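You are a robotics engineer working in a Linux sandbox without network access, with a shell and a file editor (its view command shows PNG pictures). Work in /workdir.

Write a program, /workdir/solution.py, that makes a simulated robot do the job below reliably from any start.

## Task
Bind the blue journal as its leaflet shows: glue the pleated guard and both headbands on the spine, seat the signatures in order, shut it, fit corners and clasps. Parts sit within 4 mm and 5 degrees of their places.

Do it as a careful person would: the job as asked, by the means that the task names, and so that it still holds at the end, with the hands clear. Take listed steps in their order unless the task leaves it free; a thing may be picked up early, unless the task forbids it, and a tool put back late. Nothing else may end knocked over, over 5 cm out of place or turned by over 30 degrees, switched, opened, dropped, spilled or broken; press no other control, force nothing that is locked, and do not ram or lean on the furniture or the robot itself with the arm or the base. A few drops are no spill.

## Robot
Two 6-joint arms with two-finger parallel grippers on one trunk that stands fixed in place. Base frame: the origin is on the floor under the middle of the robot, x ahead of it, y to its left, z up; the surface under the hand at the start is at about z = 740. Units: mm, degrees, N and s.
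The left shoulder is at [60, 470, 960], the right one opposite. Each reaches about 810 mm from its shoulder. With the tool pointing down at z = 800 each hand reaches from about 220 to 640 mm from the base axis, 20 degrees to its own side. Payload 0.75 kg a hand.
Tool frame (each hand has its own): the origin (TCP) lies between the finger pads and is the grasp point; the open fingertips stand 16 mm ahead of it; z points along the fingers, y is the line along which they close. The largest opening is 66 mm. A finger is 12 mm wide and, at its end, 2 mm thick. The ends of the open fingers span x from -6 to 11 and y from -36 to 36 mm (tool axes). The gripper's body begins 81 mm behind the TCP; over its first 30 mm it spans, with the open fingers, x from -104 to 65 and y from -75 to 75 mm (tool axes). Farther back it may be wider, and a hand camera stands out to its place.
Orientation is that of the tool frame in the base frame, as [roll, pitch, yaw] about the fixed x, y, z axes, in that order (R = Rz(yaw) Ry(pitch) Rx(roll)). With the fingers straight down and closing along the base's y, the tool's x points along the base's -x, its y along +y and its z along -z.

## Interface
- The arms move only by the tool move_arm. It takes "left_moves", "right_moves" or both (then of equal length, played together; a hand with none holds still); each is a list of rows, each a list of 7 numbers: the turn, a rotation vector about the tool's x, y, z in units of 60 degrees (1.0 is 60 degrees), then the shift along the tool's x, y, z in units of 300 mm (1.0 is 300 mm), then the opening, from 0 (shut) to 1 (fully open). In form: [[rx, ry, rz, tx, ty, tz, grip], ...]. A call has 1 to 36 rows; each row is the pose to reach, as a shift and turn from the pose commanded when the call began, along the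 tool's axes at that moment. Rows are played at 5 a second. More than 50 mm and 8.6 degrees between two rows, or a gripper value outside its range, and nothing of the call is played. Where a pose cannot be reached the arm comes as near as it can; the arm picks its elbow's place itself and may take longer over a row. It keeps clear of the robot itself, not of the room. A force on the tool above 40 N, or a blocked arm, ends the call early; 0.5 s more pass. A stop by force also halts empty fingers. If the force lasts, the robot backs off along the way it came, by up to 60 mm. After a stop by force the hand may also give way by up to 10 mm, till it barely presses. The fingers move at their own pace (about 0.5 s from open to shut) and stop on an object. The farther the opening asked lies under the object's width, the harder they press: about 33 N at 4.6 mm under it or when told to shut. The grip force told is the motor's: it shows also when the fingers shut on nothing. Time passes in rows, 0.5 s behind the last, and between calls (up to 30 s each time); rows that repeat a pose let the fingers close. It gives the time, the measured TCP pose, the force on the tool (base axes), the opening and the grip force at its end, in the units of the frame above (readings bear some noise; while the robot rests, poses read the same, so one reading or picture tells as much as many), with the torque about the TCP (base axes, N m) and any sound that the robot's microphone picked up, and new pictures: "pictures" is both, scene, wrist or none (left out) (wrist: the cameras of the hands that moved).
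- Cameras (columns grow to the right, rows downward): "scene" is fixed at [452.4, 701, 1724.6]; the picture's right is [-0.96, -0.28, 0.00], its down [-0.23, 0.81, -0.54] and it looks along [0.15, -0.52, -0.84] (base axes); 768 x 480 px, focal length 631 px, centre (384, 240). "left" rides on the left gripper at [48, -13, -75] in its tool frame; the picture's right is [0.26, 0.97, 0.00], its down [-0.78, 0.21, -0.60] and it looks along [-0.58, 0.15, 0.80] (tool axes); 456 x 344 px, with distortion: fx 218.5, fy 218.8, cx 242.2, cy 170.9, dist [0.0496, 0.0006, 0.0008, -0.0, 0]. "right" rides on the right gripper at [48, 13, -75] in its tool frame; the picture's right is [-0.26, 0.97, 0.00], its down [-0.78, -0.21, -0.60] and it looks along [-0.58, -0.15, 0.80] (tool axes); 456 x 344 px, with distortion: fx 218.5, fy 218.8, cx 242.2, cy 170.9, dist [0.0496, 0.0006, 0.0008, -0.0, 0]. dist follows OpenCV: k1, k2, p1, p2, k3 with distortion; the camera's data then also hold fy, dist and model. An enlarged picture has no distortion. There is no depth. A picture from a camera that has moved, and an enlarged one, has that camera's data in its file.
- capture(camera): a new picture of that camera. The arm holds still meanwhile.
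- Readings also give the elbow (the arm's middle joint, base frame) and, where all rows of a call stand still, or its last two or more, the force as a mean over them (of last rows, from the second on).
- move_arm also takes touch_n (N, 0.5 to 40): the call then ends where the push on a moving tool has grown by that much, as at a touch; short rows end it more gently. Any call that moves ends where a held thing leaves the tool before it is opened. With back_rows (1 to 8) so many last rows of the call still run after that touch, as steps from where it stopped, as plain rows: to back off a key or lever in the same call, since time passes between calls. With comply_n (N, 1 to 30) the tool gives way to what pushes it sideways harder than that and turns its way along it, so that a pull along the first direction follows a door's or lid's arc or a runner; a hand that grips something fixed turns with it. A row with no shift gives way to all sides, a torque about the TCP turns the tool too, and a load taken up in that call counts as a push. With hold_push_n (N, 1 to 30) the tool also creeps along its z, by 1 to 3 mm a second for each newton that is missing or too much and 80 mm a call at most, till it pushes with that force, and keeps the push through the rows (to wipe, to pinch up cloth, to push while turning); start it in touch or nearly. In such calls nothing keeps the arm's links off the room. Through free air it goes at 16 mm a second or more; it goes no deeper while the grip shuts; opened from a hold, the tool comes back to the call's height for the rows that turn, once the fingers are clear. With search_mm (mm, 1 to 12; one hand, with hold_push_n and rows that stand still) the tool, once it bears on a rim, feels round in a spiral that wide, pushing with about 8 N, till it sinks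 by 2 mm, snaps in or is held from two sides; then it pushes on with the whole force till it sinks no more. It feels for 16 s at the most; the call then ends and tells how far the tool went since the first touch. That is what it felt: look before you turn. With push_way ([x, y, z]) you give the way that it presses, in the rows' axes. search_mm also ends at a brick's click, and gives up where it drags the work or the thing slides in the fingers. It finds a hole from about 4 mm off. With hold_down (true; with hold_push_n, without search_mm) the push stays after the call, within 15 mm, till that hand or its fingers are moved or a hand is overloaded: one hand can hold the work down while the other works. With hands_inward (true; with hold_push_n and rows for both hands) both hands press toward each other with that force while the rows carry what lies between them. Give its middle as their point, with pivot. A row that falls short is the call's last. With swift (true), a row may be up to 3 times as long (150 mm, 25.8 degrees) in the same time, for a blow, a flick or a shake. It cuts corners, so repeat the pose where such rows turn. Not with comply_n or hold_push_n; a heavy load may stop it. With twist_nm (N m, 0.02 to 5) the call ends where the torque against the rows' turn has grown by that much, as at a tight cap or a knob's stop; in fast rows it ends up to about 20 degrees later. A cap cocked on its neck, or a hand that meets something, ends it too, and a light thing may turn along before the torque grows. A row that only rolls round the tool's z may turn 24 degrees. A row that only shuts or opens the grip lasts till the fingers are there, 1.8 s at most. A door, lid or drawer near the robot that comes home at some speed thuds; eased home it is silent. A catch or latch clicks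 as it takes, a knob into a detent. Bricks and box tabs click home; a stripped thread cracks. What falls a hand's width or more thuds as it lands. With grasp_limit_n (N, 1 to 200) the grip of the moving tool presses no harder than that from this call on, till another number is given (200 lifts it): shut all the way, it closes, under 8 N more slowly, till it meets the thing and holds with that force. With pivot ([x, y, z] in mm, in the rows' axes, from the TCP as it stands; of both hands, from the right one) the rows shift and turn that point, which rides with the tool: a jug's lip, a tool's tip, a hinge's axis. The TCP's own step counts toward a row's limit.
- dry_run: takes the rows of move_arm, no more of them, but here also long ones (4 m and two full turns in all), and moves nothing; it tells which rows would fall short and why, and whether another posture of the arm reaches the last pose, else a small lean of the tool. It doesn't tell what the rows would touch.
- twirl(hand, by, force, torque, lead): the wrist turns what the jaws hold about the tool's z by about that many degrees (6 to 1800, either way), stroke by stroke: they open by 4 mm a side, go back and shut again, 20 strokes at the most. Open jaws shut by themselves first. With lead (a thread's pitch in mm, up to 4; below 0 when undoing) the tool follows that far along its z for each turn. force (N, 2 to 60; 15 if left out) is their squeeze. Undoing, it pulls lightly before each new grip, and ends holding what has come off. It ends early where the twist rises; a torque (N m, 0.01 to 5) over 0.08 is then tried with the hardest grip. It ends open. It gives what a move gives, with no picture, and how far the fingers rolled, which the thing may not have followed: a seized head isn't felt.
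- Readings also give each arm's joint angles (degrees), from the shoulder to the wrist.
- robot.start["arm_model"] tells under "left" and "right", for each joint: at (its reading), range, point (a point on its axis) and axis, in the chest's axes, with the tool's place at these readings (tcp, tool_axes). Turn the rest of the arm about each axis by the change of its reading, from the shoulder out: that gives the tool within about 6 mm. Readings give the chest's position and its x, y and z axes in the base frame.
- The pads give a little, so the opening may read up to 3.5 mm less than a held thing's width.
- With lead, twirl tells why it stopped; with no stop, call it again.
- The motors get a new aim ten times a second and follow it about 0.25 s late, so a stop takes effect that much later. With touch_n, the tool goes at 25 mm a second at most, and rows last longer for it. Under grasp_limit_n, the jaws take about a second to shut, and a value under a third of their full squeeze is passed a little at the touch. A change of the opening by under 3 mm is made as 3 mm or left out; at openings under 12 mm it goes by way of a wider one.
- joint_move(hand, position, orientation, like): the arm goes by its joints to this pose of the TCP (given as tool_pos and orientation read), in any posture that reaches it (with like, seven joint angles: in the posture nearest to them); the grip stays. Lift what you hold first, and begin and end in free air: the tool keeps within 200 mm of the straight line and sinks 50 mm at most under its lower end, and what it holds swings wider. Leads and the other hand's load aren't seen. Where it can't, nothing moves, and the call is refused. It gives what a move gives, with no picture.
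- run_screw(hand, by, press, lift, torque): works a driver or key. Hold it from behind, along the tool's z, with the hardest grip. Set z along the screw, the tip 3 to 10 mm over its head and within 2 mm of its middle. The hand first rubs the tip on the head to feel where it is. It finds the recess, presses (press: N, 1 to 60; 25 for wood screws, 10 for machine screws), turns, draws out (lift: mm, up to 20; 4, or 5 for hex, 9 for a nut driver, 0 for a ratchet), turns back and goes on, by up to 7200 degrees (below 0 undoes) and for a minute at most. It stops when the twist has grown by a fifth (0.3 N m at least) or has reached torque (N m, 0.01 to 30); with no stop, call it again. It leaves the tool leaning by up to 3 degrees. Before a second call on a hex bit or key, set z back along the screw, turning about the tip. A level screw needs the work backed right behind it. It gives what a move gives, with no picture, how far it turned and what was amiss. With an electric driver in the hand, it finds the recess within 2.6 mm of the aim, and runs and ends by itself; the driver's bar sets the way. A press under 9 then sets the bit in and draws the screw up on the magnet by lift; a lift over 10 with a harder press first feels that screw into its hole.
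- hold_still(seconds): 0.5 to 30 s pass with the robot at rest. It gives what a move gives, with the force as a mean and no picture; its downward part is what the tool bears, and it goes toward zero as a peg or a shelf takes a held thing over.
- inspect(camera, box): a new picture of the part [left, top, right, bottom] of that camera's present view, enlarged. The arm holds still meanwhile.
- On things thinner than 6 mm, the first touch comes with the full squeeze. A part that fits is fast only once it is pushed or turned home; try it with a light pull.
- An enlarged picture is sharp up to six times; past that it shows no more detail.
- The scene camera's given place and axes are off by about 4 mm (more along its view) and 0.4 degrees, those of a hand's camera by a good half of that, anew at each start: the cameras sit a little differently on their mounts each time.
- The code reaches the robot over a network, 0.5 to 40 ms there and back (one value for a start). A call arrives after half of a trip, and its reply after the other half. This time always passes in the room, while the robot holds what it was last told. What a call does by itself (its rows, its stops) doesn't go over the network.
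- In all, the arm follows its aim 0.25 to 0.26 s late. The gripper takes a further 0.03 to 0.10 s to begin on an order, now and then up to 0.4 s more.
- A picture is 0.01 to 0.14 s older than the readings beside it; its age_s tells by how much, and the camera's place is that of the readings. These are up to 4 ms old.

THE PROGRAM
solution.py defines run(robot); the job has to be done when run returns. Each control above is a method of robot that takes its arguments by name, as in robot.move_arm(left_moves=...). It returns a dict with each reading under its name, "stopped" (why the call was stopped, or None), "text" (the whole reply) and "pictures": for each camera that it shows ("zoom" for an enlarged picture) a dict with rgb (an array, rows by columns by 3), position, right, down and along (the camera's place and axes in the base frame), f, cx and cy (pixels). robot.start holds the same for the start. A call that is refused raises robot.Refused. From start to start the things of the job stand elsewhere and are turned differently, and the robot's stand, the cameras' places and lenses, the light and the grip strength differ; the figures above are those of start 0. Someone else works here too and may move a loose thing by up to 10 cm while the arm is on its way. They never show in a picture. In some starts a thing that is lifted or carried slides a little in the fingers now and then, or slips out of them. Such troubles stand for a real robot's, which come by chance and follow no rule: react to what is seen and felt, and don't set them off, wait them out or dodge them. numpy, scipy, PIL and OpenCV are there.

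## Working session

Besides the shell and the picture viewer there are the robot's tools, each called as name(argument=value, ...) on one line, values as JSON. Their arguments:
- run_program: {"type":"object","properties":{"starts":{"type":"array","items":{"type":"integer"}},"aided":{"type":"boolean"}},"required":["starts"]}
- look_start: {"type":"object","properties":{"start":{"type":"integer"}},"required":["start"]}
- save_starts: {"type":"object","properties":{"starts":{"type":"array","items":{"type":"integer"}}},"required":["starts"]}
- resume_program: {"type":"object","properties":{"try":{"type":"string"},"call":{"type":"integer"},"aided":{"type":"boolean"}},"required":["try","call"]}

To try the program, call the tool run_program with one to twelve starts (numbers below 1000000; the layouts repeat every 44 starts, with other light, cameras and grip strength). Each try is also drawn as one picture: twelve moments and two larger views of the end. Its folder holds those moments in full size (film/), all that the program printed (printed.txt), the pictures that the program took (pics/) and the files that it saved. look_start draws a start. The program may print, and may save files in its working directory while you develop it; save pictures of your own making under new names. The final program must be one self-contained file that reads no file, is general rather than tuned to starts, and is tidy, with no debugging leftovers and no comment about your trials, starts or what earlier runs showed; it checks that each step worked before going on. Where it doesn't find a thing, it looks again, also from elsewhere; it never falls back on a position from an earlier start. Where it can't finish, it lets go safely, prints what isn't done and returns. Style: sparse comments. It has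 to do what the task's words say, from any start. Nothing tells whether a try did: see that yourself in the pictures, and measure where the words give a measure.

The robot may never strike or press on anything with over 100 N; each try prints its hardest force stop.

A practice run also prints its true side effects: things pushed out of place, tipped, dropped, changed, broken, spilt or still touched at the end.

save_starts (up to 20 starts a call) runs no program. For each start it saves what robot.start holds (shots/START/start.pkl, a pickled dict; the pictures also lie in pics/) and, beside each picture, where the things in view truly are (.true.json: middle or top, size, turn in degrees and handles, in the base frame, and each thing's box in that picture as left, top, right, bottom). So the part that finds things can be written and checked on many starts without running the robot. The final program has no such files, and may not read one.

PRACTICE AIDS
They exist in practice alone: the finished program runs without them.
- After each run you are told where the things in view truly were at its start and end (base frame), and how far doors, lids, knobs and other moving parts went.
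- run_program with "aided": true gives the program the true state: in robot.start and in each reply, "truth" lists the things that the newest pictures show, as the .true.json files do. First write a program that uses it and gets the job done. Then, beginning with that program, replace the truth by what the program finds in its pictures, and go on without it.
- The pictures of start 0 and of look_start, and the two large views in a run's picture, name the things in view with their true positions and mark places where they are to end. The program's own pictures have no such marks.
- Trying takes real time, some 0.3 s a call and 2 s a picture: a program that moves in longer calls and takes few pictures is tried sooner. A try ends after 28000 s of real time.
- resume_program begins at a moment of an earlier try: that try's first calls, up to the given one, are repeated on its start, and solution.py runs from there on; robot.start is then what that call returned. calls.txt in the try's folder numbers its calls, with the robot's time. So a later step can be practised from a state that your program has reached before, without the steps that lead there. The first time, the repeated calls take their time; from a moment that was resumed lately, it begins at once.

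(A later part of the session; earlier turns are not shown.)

```bash
cd /workdir && cat src/i_job.py
```

```text
# ---------------------------------------------------------------- the job

# The lines of glue for each place on the spine, and how far the bottle leans outward there to clear the guard.
BEADS = {'guard': [((-65, 8), (65, 8), 0), ((-65, -8), (65, -8), 0)],
         **{('band', way): [((81 * way, -13), (81 * way, 14), 25 * way)] for way in (1, -1)}}
OPEN_TIME = 250
# How far over its place a headband is at most meant to be let go, for the fingers to clear the guard.
BAND_DROP = {1: 5.5, -1: 3.5}
HALF_TURN = pose(R=rot(180 * Z))
WORKING_REACH = 560
SHUT = 90.3
# Parts that may shift where they sit are too unsure to find a camera by.
NO_MARK = spread(1.2, 1)


def amiss(part, goals):
    """How far a part is from the nearest of its goals, in mm and degrees."""
    return min(((np.linalg.norm(part.middle - apply(T, part.shape.middle)), np.linalg.norm(gap_between(part.T, T)[3:]))
                for T in goals), key=sum)


class Job(Handler):
    def __init__(self, robot):
        super().__init__(robot)
        small = spread((0.7, 0.7, 0.3), 0.7)
        for y, (x, yaw) in product(STANDS, ((-140, 180), (-50, 0))):
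            self.add('corner', CORNER, pose([x, y, 14], rot(yaw * Z)), small, spread(0.15, 0.3))
        self.bottle = self.add('glue bottle', BOTTLE, pose([*HOLDER, DECK + 12.3]), spread((0.7, 0.7, 0.3), (1, 1, 0.01)))
        self.signatures = [self.add(f'{colour} signature', SIGNATURES[colour], pose([-10, y, DECK]),
                                    spread((2, 0.6, 0.05), (3, 0.05, 0.4)), spread((0.4, 0.1, 0.02), (0.4, 0.01, 0.1)))
                           for colour, y in zip(ORDER, RACK)]
        self.home, self.upset, self.glued = None, False, {}
        self.fitted, self.flaws = {}, []

    def steps(self):
        steps = [('finding the binding board', self.begin), ('tidying the parts', partial(self.attempt, self.tidy, 3)),
                 ('laying out guard and headbands', self.lay_out), ('the pleated guard', self.fit_guard)]
        steps += [('a headband', partial(self.fit_band, way)) for way in (1, -1)]
        steps += [(f'the {colour} signature', partial(self.seat, k)) for k, colour in enumerate(ORDER)]
        steps += [(f'shutting the {cover.name}', partial(self.shut, hand, cover)) for hand, cover in zip(self.hands, self.covers)]
        steps += [('squaring the boards', partial(self.square, 89.4))]
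        steps += [('a clasp', partial(self.fit_clasp, x)) for x in (32, -32)]
        steps += [('a corner', partial(self.fit_corner, cover, way)) for cover in self.covers for way in (1, -1)]
        return steps + [('the last squaring of the boards', partial(self.square, 89))]

    # -- getting ready

    def begin(self):
        for hand in self.hands:
            hand.find_mount()
        self.find(self.board, self.marks(), 240, (-8, -4, 0, 4, 8))
        self.park()
        self.find_board(8, (0,))
        self.table.T = self.board.T
        self.read_rack(self.signatures)

    def tidy(self):
        """Parts that would be pushed aside or be hard to get at once the binding board is moved go to free places on it.

        Those behind it can wait."""
        self.put_away()
        self.survey()
        for part in self.things():
            if part in self.parts and part.shape in LOOSE and part.parent is self.board:
                x = apply(part.local, part.shape.middle)[0]
                if not self.settled(part) or (x < -100 and self.cramped(part)):
                    self.rearrange(part, 12 if x > 100 else np.inf)

    def cramped(self, part):
        now, self.board.T = self.board.T, self.berth(self.right)
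        plan = self.plan(self.right, part, [part.T])
        self.board.T = now
        return plan.awkwardness > 5

    def berth(self, hand):
        """A place for the binding board where the hand reaches the spine well."""
        if np.linalg.norm((self.board.p - shoulder(hand.side))[:2]) < WORKING_REACH + 22:
            return self.board.T
        x = max(self.table.p[0] - 115, 365)
        y = shoulder(1)[1] - np.sqrt(WORKING_REACH ** 2 - min(x - shoulder(1)[0], 480) ** 2)
        return pose([x, hand.side * y * (y > 20), LEVEL])

    def station(self, hand):
        if not np.allclose(self.berth(hand), self.board.T):
            self.put_away()
            self.home = self.board.T if self.home is None else self.home
            self.drag(self.berth(hand))

    def spare(self, shape):
        """The parts of that kind that are not fitted yet; one that sits badly comes before the others."""
        parts = [part for part in self.of(shape) if part not in self.fitted.values()]
        return [part for part in parts if part.parent is self.spine] or parts

    def ready(self, shape, goals, count=1):
        """Plans, best first, to bring that many spare parts to one of the goals; awkward parts are laid down afresh."""
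        for limit in (6, 9, np.inf, np.inf):
            self.need({shape} & set(LOOSE))
            plans = sorted(((self.plan(self.right, part, goals, yielding=self.covers * (shape is CLASP)), part) for part in self.spare(shape)),
                           key=lambda option: option[0].cost)[:count]
            awkward = [part for plan, part in plans if plan.awkwardness >= limit or (shape in LOOSE and part.R[2, 2] < 0.999)]
            if plans and not awkward:
                return plans
            if shape in LOOSE and not any(self.rearrange(part) for part in awkward) and limit > 6:
                self.doubt(awkward[0])
        if shape in LOOSE:
            self.slide_back()
            self.tidy()
        raise Trouble('there is no way to take the part')

    def band_goals(self, way, up=0):
        """A headband stands against the guard's end."""
        x = 79.7 + max(way * sum(guard.local[0, 3] for guard in self.of(GUARD) if guard.parent is self.spine), 0)
        return [self.spine.T @ pose([way * x, 0, up]) @ turn for turn in (np.eye(4), HALF_TURN)]

    def guard_goals(self):
        return [self.spine.T, self.spine.T @ HALF_TURN]

    def lay_out(self):
        """Makes sure that guard and headbands can go straight on once the glue is laid."""
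        self.station(self.right)
        self.put_away()
        self.need(LOOSE)
        self.ready(GUARD, self.guard_goals())
        dummy = Body('guard', GUARD, parent=self.spine)
        self.obstacles.append(dummy)
        try:
            self.ready(BAND, self.band_goals(1, BAND_DROP[1]))
            self.ready(BAND, self.band_goals(-1, BAND_DROP[-1]), 2)
        finally:
            self.obstacles.remove(dummy)

    # -- the steps

    def put_away(self, but=None):
        """Puts back what the hands hold, unless it is of that kind."""
        for hand in self.hands:
            part = hand.held
            if part and part.shape is not but:
                self.set_down(hand, self.place_for(hand) if part.shape in LOOSE else part.origin, 40 if part is self.bottle else 24)

    def fetch(self, shape, goals):
        """Gets a part of that kind into the right hand; gives the index of the goal that suits the grip."""
        hand = self.right
        self.station(hand)
        self.put_away(but=shape)
        if hand.held:
            poses = [goal @ inv(hand.held.local) for goal in goals()]
            for k in np.argsort([strain(hand, T) for T in poses]):
                if strain(hand, poses[k]) < 40 and self.room(hand, poses[k], but=[hand.held] + self.covers, most=1) > -1:
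                    return k
            self.put_away()
        plan, part = self.ready(shape, goals())[0]
        self.take(hand, part, plan.grip, *((15, 50) if shape is BOTTLE else ()))
        return plan.goal

    def glue_age(self, place):
        return self.right.reply['clock'] - min(self.glued.get(bead, -np.inf) for bead in BEADS[place])

    def glue(self, places):
        for bead in (bead for place in places for bead in BEADS[place]):
            if self.right.reply['clock'] - self.glued.get(bead, -np.inf) > 70:
                for height in (1.5, 0.7, 0):
                    self.lay_bead(bead, height)
                    laid = self.right.reply['clock']
                    if self.shows_glue(bead):
                        break
                else:
                    self.flaws.append('the glue does not show everywhere')
                self.glued[bead] = laid
        self.put_away()

    def lay_bead(self, bead, height):
        hand, (A, B) = self.right, (np.r_[end, height] for end in bead[:2])
        turns, run = [rot(bead[2] * Y) @ rot(yaw * Z) for yaw in range(0, 360, 15)], 5 * unit(B - A)
        R = turns[self.fetch(BOTTLE, lambda: [self.spine.T @ pose(B, R) for R in turns])]
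        self.bring(hand, lambda: self.spine.T @ pose(A - run, R), 5, self.of(GUARD) * bool(bead[2]), 1.5 * run - 7 * Z)
        at = lambda p: self.spine.T @ pose(p, R) @ inv(self.bottle.local)
        for p in (A - run / 2 + 2.5 * Z, A):
            hand.step(at(p))
            hand.adapt(0.4)
        for p in np.linspace(A, B, int(np.linalg.norm(B - A) / 17) + 2)[1:]:
            hand.line(at(p), 3)
            self.note('down', None, miss=np.r_[p[0] + p[1], hand.tool.p - hand.meant[:3, 3]])
            hand.adapt(0.4)
        hand.shift(25 * Z, 8)
        self.travel(hand, self.hover(hand, at(B - 45 * Y), 35))

    def shows_glue(self, bead):
        """Whether the picture ripples along the bead, as it doesn't on bare paper."""
        def ripples(A, B, pieces):
            lines = np.linspace(A, B, int(2 * np.linalg.norm(B - A))) + np.outer([-2, 0, 2], np.cross(Z, unit(B - A)))[:, None]
            blue = np.log(view.sample(view.project(apply(self.spine.T, lines))[0])[..., 2] + 14)
            return sorted(piece.mean(1).max() for piece in np.array_split(np.abs(blue - cv2.blur(blue, (15, 1))), pieces, 1))

        A, B = (np.r_[end, 1] for end in bead[:2])
        bare = np.array([(A + B) / 2 * [0.7, 0, 0] + [x, 37, 0] for x in (-20, 20)])
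        eyes = self.watch(self.right, apply(self.spine.T, (A + B) / 2), self.right.meant, 70 + 1.3 * max(bead[2], 0))
        spots = [apply(self.spine.T, np.vstack([A, B, bare])), self.bottle.corners]
        view, pieces = self.see(eyes[::-1], self.bottle, [self.spine], spots).views[1], 2 if bead[2] else 5
        self.note('glue', view, bead=1000 * np.array(ripples(A, B, pieces)), bare=1000 * np.array(ripples(*bare, 3)))
        return ripples(A, B, pieces)[(pieces - 1) // 2] > 2 * ripples(*bare, 3)[1] + 0.003

    def fit(self, place, shape, goals, put_on, also=(), drop=0):
        """Fits a part of that kind at one of the goals, which are one and the same place turned about.

        put_on(goal, tries) brings it to where it can be let go, drop over the goal, and tells whether that worked."""
        hand, glued = self.right, place in BEADS
        if place not in self.fitted:
            if glued and self.glue_age(place) > OPEN_TIME - 75:
                self.glue([other for other in BEADS if other not in self.fitted and (other == 'guard') == (place == 'guard')])
            k = self.fetch(shape, lambda: [above(T, drop) for T in goals()])
            part, goal = hand.held, lambda: goals()[k]
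            for tries in range(3):
                if put_on(goal, tries):
                    break
                hand.shift(((goal() @ inv(part.local))[2, 3] + 32 - hand.meant[2, 3]) * Z, 5)
            else:
                raise Trouble(f'the {part.name} did not go on')
            if glued and self.glue_age(place) > OPEN_TIME:
                raise Trouble('the glue has stood too long')
            self.note('letgo', None, part=part, miss=gap_between(part.T, goal()), age=self.glue_age(place) if glued else 0)
            self.spine.cov = self.spine.cov + FLAT * (shape is BAND)
            self.fitted[place] = part
            self.release(hand, self.spine)
            part.T = nudge(goal(), gap_between(part.T, goal()) * [1, 1, 0, 0, 0, 1])
        self.verify(place, goals, also)

    def verify(self, place, goals, also):
        """Looks at how a part sits, and from elsewhere if it seems not to. One that is stuck nearly right has to stay."""
        hand, part, glued = self.right, self.fitted[place], place in BEADS
        landed, tilt = part.local, 0.3 if glued else 1.5
        part.play, part.stray = spread((0.2, 0.2, 0.05), (0.03, 0.03, 0.2)), spread(4, 10)
        for yaw in (70, 35):
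            part.local, part.cov = landed, spread((1, 1, 0.6), (tilt, tilt, 1))
            eyes = self.watch(hand, part.middle, hand.meant, yaw)
            seen = self.look(eyes, [part, self.spine, *also], close_ups(part.shape, [part.T])).share(part)
            mm, degrees = amiss(part, goals())
            self.note('fitted', None, part=part, share=seen, mm=mm, degrees=degrees)
            if part.shape is not GUARD:
                part.cov = NO_MARK
            if seen > 0.3 and mm < 3.7 and degrees < (8 if part.shape is CORNER else 4.7):
                return
            hand.line(self.hover(hand, hand.meant, 25), 10)
        if glued and seen > 0.3 and mm < 8 and degrees < 30:
            return self.flaws.append(f'the {part.name} is not quite in its place')
        del self.fitted[place]
        if seen <= 0.3:
            part.attach(self.board)
            self.doubt(part)
        raise Trouble(f'the {part.name} does not sit right')

    def fit_guard(self):
        hand = self.right

        def put_on(goal, tries):
            """It drops the last bit, so that it lies flat when the glue takes."""
            self.bring(hand, goal, 11)
            for limit in np.linspace(0.4, 1, 6) + tries / 2:
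                miss = hand.settle(above(goal() @ inv(hand.held.local), 5), -7 * Z, tries=1)
                self.note('down', None, miss=np.r_[limit, -miss[:3]])
                if np.linalg.norm(miss * [0.5, 1, 0.2, 0.3, 0.3, 0.6]) < limit:
                    return True
            return False

        self.fit('guard', GUARD, self.guard_goals, put_on, drop=5)
        guard = self.fitted['guard']
        if abs(heading(guard.local)) > 90:
            guard.local = guard.local @ HALF_TURN
        guard.play, guard.stray = spread(0.03, 0.03), spread(1, 1)

    def fit_band(self, way):
        hand, guards = self.right, self.of(GUARD)

        def put_on(goal, tries):
            """It comes down beside the guard, as low as the fingers clear that, and is moved against it."""
            outward = way * self.spine.R[:, 0]
            at = lambda out: pose(out * outward) @ goal() @ inv(hand.held.local)
            self.bring(hand, lambda: pose(2.5 * outward) @ goal(), 21, guards)
            drop = next((up for up in np.arange(4, 7.5, 0.5) if self.room(hand, above(at(0.7), up), but=[hand.held], most=1) > 0.1), 7.5)
            return self.lower(hand, at(2.5), drop) < 4 and self.edge_over(hand, at(-1), -outward) < (1.6, 2.4, np.inf)[tries]

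        self.fit(('band', way), BAND, lambda: self.band_goals(way), put_on, guards, BAND_DROP[way])

    def slip_on(self, goal, tries, up, aside=0 * X):
        """Lowers a clasp or a corner over the boards' edges."""
        hand = self.right
        target = lambda: pose((1 + 0.6 * tries) * aside) @ goal()
        self.bring(hand, target, up, self.covers)
        return self.lower(hand, target() @ inv(hand.held.local), 0) < 5 + 2 * tries

    def fit_clasp(self, x):
        def goals():
            middle = np.mean([apply(cover.T, [0, 112.3, -2]) for cover in self.covers], 0)
            return [pose(middle, self.spine.R) @ pose(x * X) @ turn for turn in (np.eye(4), HALF_TURN)]

        self.fit(('clasp', x), CLASP, goals, partial(self.slip_on, up=24), self.covers)

    def fit_corner(self, cover, way):
        """It is kept a little off the board's end, where it would jam."""
        place = pose([85 * way, 112, -2], rot(-90 * X) @ rot(90 * (1 - way) * Z))
        self.fit((cover, way), CORNER, lambda: [cover.T @ place], partial(self.slip_on, up=28, aside=way * cover.R[:, 0]), self.covers)
        self.fitted[cover, way].attach(cover)

    def seat(self, k):
        """One end goes into the pleat first and slides up to the guard's end wall; then the other end fits, too."""
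        hand, signature, guard = self.left, self.signatures[k], self.fitted['guard']
        way = 1 if self.spine.local[0, 3] < 0 else -1
        slot = lambda x, z, tilt: guard.T @ pose([way * (73 + x), PITCH * (2 - k), z], rot(way * tilt * Y)) @ pose(-way * 73 * X)
        self.station(hand)
        if signature not in self.fitted:
            if hand.held is not signature:
                plan = self.plan(hand, signature, [slot(0, 6, 2)], lift=45)
                if plan.grip is None:
                    raise Trouble(f'there is no way to take the {signature.name}')
                self.take(hand, signature, plan.grip)
            for last in (False, False, True):
                self.bring(hand, lambda: slot(-3.5, 9.5, 3.5), 14, [guard] * (k == 0), np.array([0, 5.0, -6]))
                for waypoint in ((-3.5, 9.5, 3.5), (1, 9.5, 3.5), (1, 8, 0), (0.5, 5, 0)):
                    hand.step(slot(*waypoint) @ inv(signature.local))
                    blocked = hand.tool.p[2] - hand.meant[2, 3] > 4
                    if blocked:
                        break
                self.note('seat', None, part=signature, miss=gap_between(signature.T, slot(0, 4.3, 0)))
                if not blocked:
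                    break
                hand.shift(25 * Z, 6)
                if last:
                    raise Trouble(f'the {signature.name} does not go in')
            self.fitted[signature] = signature
            self.release(hand, guard)
            signature.cov = spread(1, (3, 1, 1))
        eyes = self.watch(hand, signature.middle, hand.meant)
        fit = self.look(eyes, [signature, self.spine], [signature.corners])
        signature.cov = NO_MARK
        mm, degrees = amiss(signature, [slot(0, 4.3, 0)])
        self.note('seated', None, part=signature, share=fit.share(signature), mm=mm, degrees=degrees, d=gap_between(signature.T, slot(0, 4.3, 0)))
        if mm > 4 or degrees > 5 or fit.share(signature) < 0.3:
            del self.fitted[signature]
            raise Trouble(f'the {signature.name} does not sit right')

    def hinge(self, cover):
        return pose(R=rot(180 * self.covers.index(cover) * Z)) @ pose(23 * Y)

    def angle(self, cover):
        return rotvec((inv(self.hinge(cover)) @ cover.local)[:3, :3])[0]

    def shut(self, hand, cover):
        """The lower finger of the open hand goes under the board's edge as a ramp and lifts it round."""
        def at(angle, manner, back=0, under=0):
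            x, yaw, slope, roll = manner
            R = rot(yaw * hand.side * Z) @ rot(slope * X) @ np.c_[-X, -Z, -Y] @ rot(roll * Z)
            tip = np.array([PINCH[0], -33 * np.sign(R[2, 1]), 16])
            p = rot(angle * X) @ [x * hand.side, 112 if angle < slope else 94, -4] + 18 * R[:, 2] * (angle < slope)
            return self.spine.T @ self.hinge(cover) @ pose(p - R @ tip - back * R[:, 2] - under * Z, R)

        def cost(manner):
            ease = min(hand.ease(at(angle, manner)) for angle in (0, 30, 60, 90))
            room = min(self.room(hand, at(first, manner, back, 3), 66) for back in (0, 15, 30))
            return 80 / max(ease, 0.01) + 3 / max(room, 0.01) + abs(manner[0]) / 30 + manner[1] / 20

        self.station(hand)
        first = min(max(self.angle(cover), 0), 80)
        manner = min(product((0, -20, -50, 20), (0, 15), (35, 40, 45), (0, 180)), key=cost)
        self.note('shut', None, manner=manner, cost=cost(manner))
        if self.apart(hand, at(90, manner)) < APART:
            self.travel(hand.mate, self.parking(hand.mate, [0]))
        hand.jaws(66)
        self.travel(hand, above(at(first, manner, 35, 3), 30))
        if self.measure_angle(hand, cover) < first - 5 or first + 5 < self.angle(cover) < 80:
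            raise Trouble(f'the {cover.name} has swung')
        hand.settle(at(first, manner, 30, 3), tries=2)
        hand.line(at(first, manner, 0, 3), 5)
        out = self.spine.R[:, 1] * hand.side
        for angles in np.array_split(np.linspace(first, 90, int((90 - first) / 2.5) + 2), 3):
            hand.follow([hand.joints_for(at(angle, manner)) for angle in angles])
        hand.step(at(SHUT + 0.3, manner))
        hand.shift(25 * out, 4)
        hand.shift(30 * Z)
        cover.local = self.hinge(cover) @ pose(R=rot(89 * X))
        cover.cov = 4 * cover.play
        if self.measure_angle(hand, cover) < 86:
            raise Trouble(f'the {cover.name} is not upright')

    def square(self, least):
        """Boards that lean outward, under that angle, are pressed upright between the fingers."""
        self.station(self.right)
        for slack in (0, 0.4, 1):
            for hand, cover, angle in zip(self.hands, self.covers, self.sight_boards()):
                if angle < 87.8 and ('clasp', 32) not in self.fitted:
                    self.shut(hand, cover)
            if all(self.angle(cover) > least - slack for cover in self.covers):
                return
            self.press_boards(self.right)
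        raise Trouble('the boards do not stay upright')

    def sight_boards(self):
        """Their angles, seen from the end of the journal."""
        T = self.viewpoint(self.right, apply(self.spine.T, [-85, 0, 50]), 190, 45, 0)
        if T is None:
            raise Trouble('the end of the journal cannot be seen')
        self.travel(self.right, T)
        for body in [self.spine] + self.covers:
            body.cov = body.cov + 3 * body.play
        self.look([self.right], [self.spine] + self.covers, [apply(self.spine.T, box((-85, -60), 35, (-6, 116)))])
        self.note('square', None, angles=[self.angle(cover) for cover in self.covers])
        return [self.angle(cover) for cover in self.covers]

    def press_boards(self, hand):
        grip = self.plan(hand, self.spine, [self.spine.T], [Hold((0, 0, 107), Y, 54, 0)], yielding=self.covers).grip
        if grip is None:
            raise Trouble('there is no way to take the boards')
        at = lambda up: over(self.spine.T @ grip.pose, up)
        hand.jaws(66)
        eyes = self.watch(hand, at(0)[:3, 3], at(0))
        self.travel(hand, self.hover(hand, at(0), 30))
        hand.settle(at(16), (at(0) - at(12))[:3, 3], tries=1)
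        self.look(eyes, [self.spine] + self.covers, [at(0)[:3, 3] + box(45, 45, 25)])
        hand.settle(at(16), (at(0) - at(12))[:3, 3])
        for up in (12, 8, 4, 0):
            hand.step(at(up))
        hand.jaws(54.6)
        self.note('pressed', None, miss=gap_between(hand.tool.T, at(0)), gap=hand.gap)
        hand.jaws(66)
        hand.line(self.hover(hand, at(0), 35), 6)
        for cover in self.covers:
            cover.local = self.hinge(cover) @ pose(R=rot(max(self.angle(cover), SHUT) * X))

    def measure_angle(self, hand, cover):
        fit = self.look([hand], [cover, self.spine], [cover.corners])
        options = [(fit.share(cover), cover.local)]
        for angle in range(0, 96, 4) if fit.share(cover) < 0.45 else ():
            cover.local = self.hinge(cover) @ pose(R=rot(angle * X))
            prior = cover.T, 9 * turned(cover.play, self.spine.R)
            options.append((refine(fit.views, [cover], self.everything(), {cover: prior}).share() - 0.1, cover.local))
        cover.local = max(options, key=lambda option: option[0])[1]
        self.note('cover', None, share=fit.share(cover), angle=self.angle(cover))
        return self.angle(cover)

    # -- when things go wrong, and at the end

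    def withdraw(self, hand):
        """Up and away from the bench, wherever things may now be."""
        if hand.dropped:
            part, hand.held = hand.held, None
            part.attach(self.board)
            part.local, part.cov, part.play = part.origin, spread(2, 3), spread(0.3, 0.4)
            self.doubt(part)
        if not hand.held and hand.grip == 0:
            hand.relax()
            hand.jaws(hand.gap + 7)
        hand.step(hand.tool.T)
        if self.bottom(hand, hand.tool.T) < self.top() + 20:
            hand.line(self.hover(hand, hand.meant, 45), 8)
            hand.line(self.raised(hand, hand.meant, self.top() + 25), 18)

    def recover(self):
        for hand in self.hands:
            self.withdraw(hand)
        self.park()
        before, lay, case = self.board.T, self.spine.local, [b for b in self.things() if b.rides(self.spine)]
        self.find_board(130, range(-21, 22, 3), case)
        if np.abs(gap_between(self.board.T, before)).max() > 5:
            self.unsettle()
        self.find(self.spine, case, 110, range(-30, 31, 5))
        if np.abs(gap_between(self.spine.local, lay)).max() < 3:
            self.spine.local = lay
        self.spine.cov = self.spine.cov + self.spine.play
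        self.upset = False

    def attempt(self, step, tries=5):
        for _ in range(tries):
            try:
                if self.upset:
                    self.recover()
                step()
                return True
            except (Trouble, self.robot.Refused, np.linalg.LinAlgError) as trouble:
                print(f'Trouble: {trouble}')
                self.upset = True
        return False

    def slide_back(self):
        self.put_away()
        if self.home is not None and np.abs(gap_between(self.home, self.board.T)).max() > 15:
            self.drag(self.home)

    def work(self):
        steps, undone = self.steps(), []
        for k, (_, step) in enumerate(steps):
            if not self.attempt(step):
                undone = [name for name, _ in steps[k:]]
                break
        if not self.attempt(self.slide_back, 3):
            undone.append('putting things back')
        self.attempt(self.park, 2)
        undone += self.flaws
        print('Not done: ' + '; '.join(undone) if undone else 'The journal is bound.')


def run(robot):
    Job(robot).work()
```

```bash
cd /workdir && cat src/h_grasp.py
```

```text
# ---------------------------------------------------------------- taking and setting down

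Hold = namedtuple('Hold', 'point axis width cost')
Grip = namedtuple('Grip', 'pose width opening approach twist', defaults=(None, 0))
Plan = namedtuple('Plan', 'cost grip goal awkwardness')
HOLDS = {
    GUARD: [Hold((x, 0, 9), Y, 37.4, abs(x) / 15) for x in (0, -20, 20, -40, 40)],
    BAND: [Hold((x, 0, z), Y, 36, abs(x) / 2 + (z - 10) / 3) for x in (0, -2, 2, -4, 4) for z in (10, 13, 15)],
    CLASP: [Hold((0, 0, -6), Y, 57.8, 0)],
    CORNER: [Hold((-8, 0, -5), Y, 7.2, 0)],
    BOTTLE: [Hold((0, 0, 70), rot(a * Z) @ Y, 34, 0) for a in range(0, 180, 15)],
    **{SIGNATURES[colour]: [Hold((tab + x, 0, 100), Y, 4.8, abs(x) / 4) for x in (0, -3, 3)] for colour, tab in TAB.items()}}
# For moving a part out of an awkward place.
SPARE_HOLDS = {
    GUARD: HOLDS[GUARD] + [Hold((x, 0, 13), Y, 37.4, 1 + abs(x) / 15) for x in (0, -30, 30, -55, 55)],
    BAND: [Hold((x, 0, z), Y, 36, abs(x) / 4) for x, z in ((0, 10), (0, 13), (-4.5, 10), (4.5, 10))]
    + [Hold((0, y, 11), X, 8, abs(y) / 8) for y in (0, -9, 9)] + [Hold((x, 0, 8), Z, 16, 1) for x in (-4.5, 4.5)],
    CLASP: HOLDS[CLASP] + [Hold((0, y, -1), X, 15.8, 1 + abs(y) / 15) for y in (0, -15, 15)]}
STANCES = [UPRIGHT, ON_SIDE, ON_SIDE.T]


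def pinching(point, R):
    return pose(np.asarray(point, float) - R @ PINCH, R)


def slant(T):
    return np.degrees(np.arccos(np.clip(-T[2, 2], -1, 1)))


def strain(hand, T):
    """The cost of how far the hand leans at T, and how near it is to the ends of its reach there or a little higher."""
    return (slant(T) / 25) ** 2 + 80 / max(min(hand.ease(above(T, up)) for up in (0, 25)), 0.01)


def close_ups(shape, poses):
    """Lists of points to be seen together: a part at those poses, and each end of the guard."""
    points, x = np.vstack([apply(T, shape.corners) for T in poses]), np.tile(shape.corners[:, 0], len(poses))
    return [points] + [points[way * x > 70] for way in (1, -1) if shape is GUARD]


class Handler(Finder):
    def plan(self, hand, part, goals, holds=None, lift=25, yielding=(), twist=0):
        """The best Plan to take the part and bring it to one of the goals (given by its index); its cost is inf if there is none.

        With a twist, the fingers come turned by that much; they swing the part round as they shut, or hold it askew."""
        options = []
        for hold in holds or HOLDS[part.shape]:
            start = nudge(part.T @ pose(hold.point), np.r_[0, 0, 0, twist * Z]) @ inv(pose(hold.point))
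            across = unit(np.cross(hold.axis, Z if abs(hold.axis[2]) < 0.5 else X))
            for z in (rot(turn * hold.axis) @ across for turn in range(0, 360, 5)):
                for y in (hold.axis, -hold.axis) if start[2, :3] @ z < -0.45 else ():
                    G = pinching(hold.point, np.c_[np.cross(y, z), y, z])
                    first = min(hand.ease(over(start @ G, up)) for up in (0, lift))
                    for k, goal in enumerate(goals) if first > 2 else ():
                        ease = min(first, *(hand.ease(above(goal @ G, up)) for up in (0, lift))) if slant(goal @ G) < 63 else 0
                        if ease > 2:
                            pick = (slant(start @ G) / 25) ** 2
                            cost = pick + (slant(goal @ G) / 25) ** 2 + 80 / ease + hold.cost
                            options.append((cost, pick + 80 / first, start @ G, G, hold.width, k))
        best = Plan(np.inf, None, None, np.inf)
        for cost, pick, T, G, width, k in sorted(options, key=lambda option: option[0])[:700]:
            if cost < best.cost:
                cost += self.squeeze(hand, goals[k] @ G, (width - 1, width + 4), [part, *yielding], 0, 2 * (best.cost - cost)) / 2
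            for spare in (10, 6, 4, 2.5) if cost < best.cost else ():
                opening, tight = min(width + 2 * spare + abs(twist) / 2, 66), 2 / spare - 0.2
                tight += self.squeeze(hand, T, [opening], [], 0.7, best.cost - cost - tight)
                if cost + tight < best.cost:
                    best = Plan(cost + tight, Grip(G, width, opening, inv(part.T) @ T, abs(twist)), k, pick + tight)
        self.note('plan', None, what=part.name, n=len(options), **(dict(twist=twist) if twist else {}), **(dict(cost=best.cost, awk=best.awkwardness, slants=[slant(T @ best.grip.pose) for T in (part.T, goals[best.goal])], at=apply(best.grip.pose, PINCH), open=best.grip.opening) if best.grip else {}))
        return best

    def squeeze(self, hand, T, gaps, but, least, most):
        """The cost of how tight it is for the gripper at T and over it; inf under the least room or over the most cost."""
        cost = 0
        for up, gap in product((0, 10, 25, 50), gaps):
            room = self.room(hand, over(T, up), gap, but, 4) if cost < most else 0
            if room <= least:
                return np.inf
            cost = max(cost, 3 / room - 0.75)
        return cost

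    def entry(self, hand, T, gap):
        """How far over T the gripper is free to move about."""
        return next((up for up in range(4, 120, 2) if all(
            self.room(hand, pose(d) @ over(T, up), gap, most=2) > 1.5 for d in 3 * np.array([X, -X, Y, -Y]))), 120)

    def hover(self, hand, T, height):
        return next((over(T, up) for up in range(int(height), 0, -5) if hand.ease(over(T, up)) > 3), T)

    def see(self, hands, part, also=(), spots=None):
        """Looks, and makes sure that the part is there."""
        fit = self.look(hands, [part, *also], spots)
        if fit.share(part) < 0.3 and fit.length(part)[1] > 60:
            raise Trouble(f'the {part.name} is not where it was')
        return fit

    def check_on(self, hand, part):
        try:
            self.see([hand], part)
        except Trouble:
            self.doubt(part)
            raise

    def take(self, hand, part, grip, force=200, lift=35):
        try:
            self.reach_for(hand, part, grip)
            hand.jaws(0, grasp_limit_n=force)
            self.note('take', None, hand, part=part, end=gap_between(part.T @ grip.approach, hand.tool.T), gap=hand.gap)
            skews = np.radians(np.linspace(0, grip.twist))
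            misses = np.abs((grip.width + 11 * np.sin(skews)) / np.cos(skews) - 0.8 - hand.gap)
            if misses.min() > 2.2:
                raise Trouble(f'the fingers missed the {part.name}')
        except Trouble:
            self.doubt(part)
            raise
        self.clasped(hand, part, grip._replace(pose=between(grip.pose, grip.approach, misses.argmin() / len(misses))))
        hand.line(self.hover(hand, hand.meant, lift), 7)

    def reach_for(self, hand, part, grip):
        at = lambda up: over(part.T @ grip.approach, up)
        hand.jaws(grip.opening)
        up = max(self.entry(hand, at(0), grip.opening), 8)
        self.travel(hand, self.hover(hand, at(0), up + 40))
        self.see([hand], part)
        self.travel(hand, self.hover(hand, at(0), up + 12))
        run = (at(0) - at(12))[:3, 3]
        hand.settle(at(up), run, tries=1)
        self.see([hand], part)
        if hand.ease(at(0)) < 0 or self.room(hand, at(0), most=1) < -0.7:
            raise Trouble(f'the {part.name} has to be taken in another way')
        hand.settle(at(up), run, 0.9)
        hand.step(at(0))

    def clasped(self, hand, part, grip):
        """The shut fingers have centred the part and squared it to their faces."""
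        if part.shape in LOOSE and part.parent is self.board:
            part.origin = part.local
        part.taken = inv(self.board.T) @ hand.tool.T
        sway = np.sqrt(turned(part.cov, hand.tool.R.T @ part.parent.R)[4, 4]) + part.shape.radius / 200
        part.attach(hand.tool)
        hand.held, hand.held_gap = part, hand.gap
        off = gap_between(part.local @ grip.approach @ pose(PINCH), pose(PINCH)) * [1, 0, 1, 0, 1, 0]
        part.local = nudge(pose(PINCH), off) @ inv(grip.pose @ pose(PINCH))
        reach, up = carry(part.local[:3, 3] - PINCH), hand.tool.R[2]
        swung = grip.twist * np.array([np.r_[0, 0, 0, up / 5], np.r_[np.cross(up, Y) / 3, 0, 0, 0]])
        part.cov = reach @ (spread((0.8, 0.25, 0.8), (0.3, sway, 0.4)) + swung.T @ swung) @ reach.T
        part.play = reach @ spread((0.3, 0.05, 0.3), (0.05, part.shape.radius / 300, 0.05)) @ reach.T
        part.stray = reach @ spread((4, 0.5, 4), (0.5, 8, 0.5)) @ reach.T

    def watch(self, hand, target, T, yaw=70):
        """Sets the other hand where it sees the target while this one works at T; gives the hands that see it."""
        helper = hand.mate
        busy = [solid for up in (0, 60) for solid in hand.solids(above(T, up), 66)]
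        view = self.viewpoint(helper, target, 230, 25, -yaw * helper.side, busy)
        if view is None:
            return [hand]
        elsewhere = (np.abs(gap_between(view, helper.meant)) > [30, 30, 30, 7, 7, 7]).any()
        if elsewhere or clearance(helper.solids(helper.meant, 66), busy, APART) < APART:
            if helper.gap < 60:
                helper.jaws(66)
            self.travel(helper, view)
        return [hand, helper]

    def bring(self, hand, goal, up, also=(), run=-12 * Z):
        """Brings what the hand holds to that height over its goal, a function that gives the pose it is to have."""
        part = hand.held
        target = lambda: goal() @ inv(part.local)
        spots = lambda: close_ups(part.shape, [part.T, goal()])
        eyes = self.watch(hand, apply(above(goal(), up), part.shape.middle), target())
        self.travel(hand, self.hover(hand, pose(-2 * run * [1, 1, 0]) @ target(), up + 30))
        self.see(eyes, part, [self.spine, *also], spots())
        self.travel(hand, pose(-run) @ above(target(), up))
        hand.settle(above(target(), up), run, tries=1)
        self.see(eyes, part, [self.spine, *also], spots())
        miss = hand.settle(above(target(), up), run)
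        self.note('bring', None, hand, part=part, miss=miss)

    def lower(self, hand, T, end):
        """Goes down in short steps to that height over T, unless it is held up; gives how far it stays above that."""
        up = hand.meant[2, 3] - T[2, 3]
        for height in np.linspace(up, end, int((up - end) / 3) + 2)[1:]:
            hand.step(above(T, height))
            lag = hand.tool.p[2] - hand.meant[2, 3]
            self.note('down', None, miss=np.r_[height, hand.tool.p - hand.meant[:3, 3]])
            if lag > 4.5 + 2 * (height < up - 12):
                break
            hand.adapt(0.5 * (height > 1 and lag < 1.5))
        self.note('lower', None, hand, part=hand.held, miss=gap_between(hand.tool.T, T))
        return hand.tool.p[2] - T[2, 3] - end

    def edge_over(self, hand, T, push):
        """Moves sideways, just above the glue, till the hand is over T or beyond it along push; gives how far it is still off."""
        for tries_left in (2, 1, 0):
            miss = (T[:3, 3] - hand.tool.p) * [1, 1, 0]
            miss -= push * min(miss @ push, 0)
            touching = hand.tool.p[2] < T[2, 3] + 1
            self.note('down', None, miss=np.r_[tries_left, hand.tool.p - T[:3, 3]])
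            if np.linalg.norm(miss) < 0.8 or not tries_left or (touching and np.linalg.norm(miss) < 2):
                return np.linalg.norm(miss) * (not touching)
            hand.step(above(pose(miss) @ hand.meant, 2 * touching))

    def release(self, hand, parent, up=40):
        part, hand.held = hand.held, None
        part.attach(parent)
        part.cov, part.play, part.stray = spread(1, 1), spread(0.2, 0.3), None
        gaps = [hand.held_gap + more for more in (13, 9, 7)]
        hand.jaws(next((gap for gap in gaps if self.room(hand, hand.tool.T, gap, [part], 1) > 0.5), gaps[-1]))
        hand.line(self.hover(hand, hand.meant, up), 8)

    def set_down(self, hand, local, up=10):
        """Puts what the hand holds at that pose on the binding board."""
        part = hand.held
        target = lambda: self.board.T @ local @ inv(part.local)
        self.travel(hand, self.hover(hand, target(), up + 25))
        known = len(self.parts)
        self.see([hand], part)
        if len(self.parts) < known:
            raise Trouble('something has been moved')
        aims = [target()]
        if part is self.bottle:
            across = unit(np.cross(target()[:3, 1], Z))
            aims = [self.board.T @ part.taken] + [pose(aside * across) @ target() for aside in (0, -2, 2)]
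        for T in aims:
            hand.settle(above(T, up), tolerance=0.9)
            if self.lower(hand, T, -2) < 6:
                break
            hand.line(above(T, up), 6)
        else:
            self.unsettle(part.shape in LOOSE)
            raise Trouble(f'the {part.name} cannot be set down there')
        self.release(hand, self.board, up + 35)
        if part.shape in LOOSE:
            local = self.resting(part.shape, apply(local, part.shape.middle), rot(-tipping(local)) @ local[:3, :3])
        part.local, part.cov, part.play = local, 3 * FLAT, 0.1 * FLAT
        self.check_on(hand, part)

    def free_places(self, hand, part, face):
        """For each turn of the part, the roomiest place on the binding board that is in good reach.

        A headband is stood up on the open back board, where the hand has room to lean; it is laid there with its roll in reach."""
        cover = self.covers[1]
        inward = (shoulder(hand.side) - apply(cover.T, 74 * Y)) * [1, 1, 0]
        high = part.shape is BAND and face is not UPRIGHT and cover.R[2, 2] > 0.99 and np.linalg.norm(inward) < 530
        spots = np.array(list(product(range(-100, 101, 10), range(-370, -139, 10), [DECK])))
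        if high:
            spots = apply(self.spine.local @ cover.local, [(x, 74, 0) for x in (0, 25, -25, 50, -50)])
        others = apply(inv(self.board.T), np.vstack([apply(b.T, b.shape.probes) for b in self.things([part, self.table])]))
        tree = cKDTree(others[others[:, 2] > spots[0, 2] + 2, :2])
        far = np.linalg.norm((apply(self.board.T, spots) - shoulder(hand.side))[:, :2], axis=1)
        for R in (rot(yaw * Z) @ face for yaw in range(0, 360, 30)):
            foot = spots[:, None] + (part.shape.probes[::len(part.shape.probes) // 40] - part.shape.middle) @ R.T
            room = np.minimum(tree.query(foot[..., :2])[0].min(1), 70) * on_deck(foot, 6).all(1)
            best = np.argmax(room - np.maximum(far - 500, 0) / 4 - 1000 * (room < 10))
            if room[best] >= 10 and not (high and R[:, 2] @ unit(inward) < -0.2):
                yield self.resting(part.shape, spots[best], R)

    def place_for(self, hand):
        """A free place for the loose part in the hand."""
        def cost(place):
            T = self.board.T @ place @ inv(part.local)
            return strain(hand, T) + min(self.squeeze(hand, T, [hand.gap + 5], [part], 0, 10), 99) + 4 * (place[2, 2] < 0.5)

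        part = hand.held
        self.survey()
        return min([place for face in STANCES for place in self.free_places(hand, part, face)] or [part.origin], key=cost)

    def rearrange(self, part, limit=np.inf):
        """Moves a loose part to a free place on the binding board, upright if it can; False if it can't be taken.

        One that lay on its side is let go leaning a little, and rocks onto its foot."""
        faces = [rot(-10 * part.R[2, 0] * Y)] + STANCES[1:] if abs(part.R[2, 2]) < 0.5 else [UPRIGHT]
        hands = sorted(self.hands, key=lambda hand: abs(part.p[1] - shoulder(hand.side)[1]) - 150 * (hand is self.right))
        for twist, hand, face in product((0, 28, -28) if limit == np.inf else [0], hands, faces):
            places = list(self.free_places(hand, part, face))
            holds = [hold for hold in SPARE_HOLDS[part.shape] if not twist or hold.width < part.shape.radius]
            plan = self.plan(hand, part, [self.board.T @ place for place in places], holds, twist=twist)
            if plan.cost < limit:
                self.take(hand, part, plan.grip)
                self.set_down(hand, self.place_for(hand) if twist else places[plan.goal])
                return True
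        return False

    def drag(self, goal):
        """Slides the binding board to that pose, one hand on a corner stand and one on the rack."""
        grips = {self.right: Grip(pinching((-95, STANDS[1], 5), lean(0)), 4, 20),
                 self.left: Grip(pinching((-42, RACK[-1], -8), rot(-2 * X) @ lean(0)), 18, 24)}
        for hand, grip in grips.items():
            hand.jaws(grip.opening)
            self.travel(hand, above(self.board.T @ grip.pose, 100))
            self.look([hand])
            T = self.board.T @ grip.pose
            hand.settle(above(T, 90), tolerance=1.5, tries=2)
            hand.line(above(T, 22), 10)
            self.look([hand], spots=[T[:3, 3] + box(25, 25, 25)])
            hand.settle(above(T, 12), -8 * Z, 1.0, 3)
            hand.step(T)
            hand.jaws(0, grasp_limit_n=200)
            if abs(hand.gap - grip.width) > 2.5:
                raise Trouble('there is no hold on the binding board')
        self.unsettle()
        marks = apply(inv(self.board.T), [hand.tool.p for hand in grips])
        for _ in range(3):
            now, meant = self.board.T, [hand.meant for hand in grips]
            far = np.linalg.norm(apply(goal, marks) - apply(now, marks), axis=1).max()
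            if far < 2.5:
                break
            steps = [between(now, goal, t) @ inv(now) for t in np.linspace(0, 1, int(far / 6) + 2)[1:]]
            try:
                play({hand: hand.orders([hand.joints_for(D @ T) for D in steps]) for hand, T in zip(grips, meant)})
            finally:
                ends = np.array([hand.tool.p for hand in grips])
                a, b = np.diff(ends, axis=0)[0], np.diff(marks, axis=0)[0]
                R = rot(np.degrees(np.arctan2(a[1], a[0]) - np.arctan2(b[1], b[0])) * Z)
                self.board.T = pose([*(ends.mean(0) - R @ marks.mean(0))[:2], LEVEL], R)
        self.note('drag', None, miss=gap_between(self.board.T, goal), p=self.board.p)
        for hand in grips:
            hand.relax()
        for hand, grip in grips.items():
            hand.jaws(grip.opening)
            hand.shift(100 * Z, 10)
        self.doubt_hands()

    def unsettle(self, all_of_them=False):
        """Loose parts that don't lie wholly on the binding board will have to be found anew."""
        for part in self.things():
            if part.shape in LOOSE and part.parent is self.board and (all_of_them or not self.settled(part)):
                self.doubt(part)
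```

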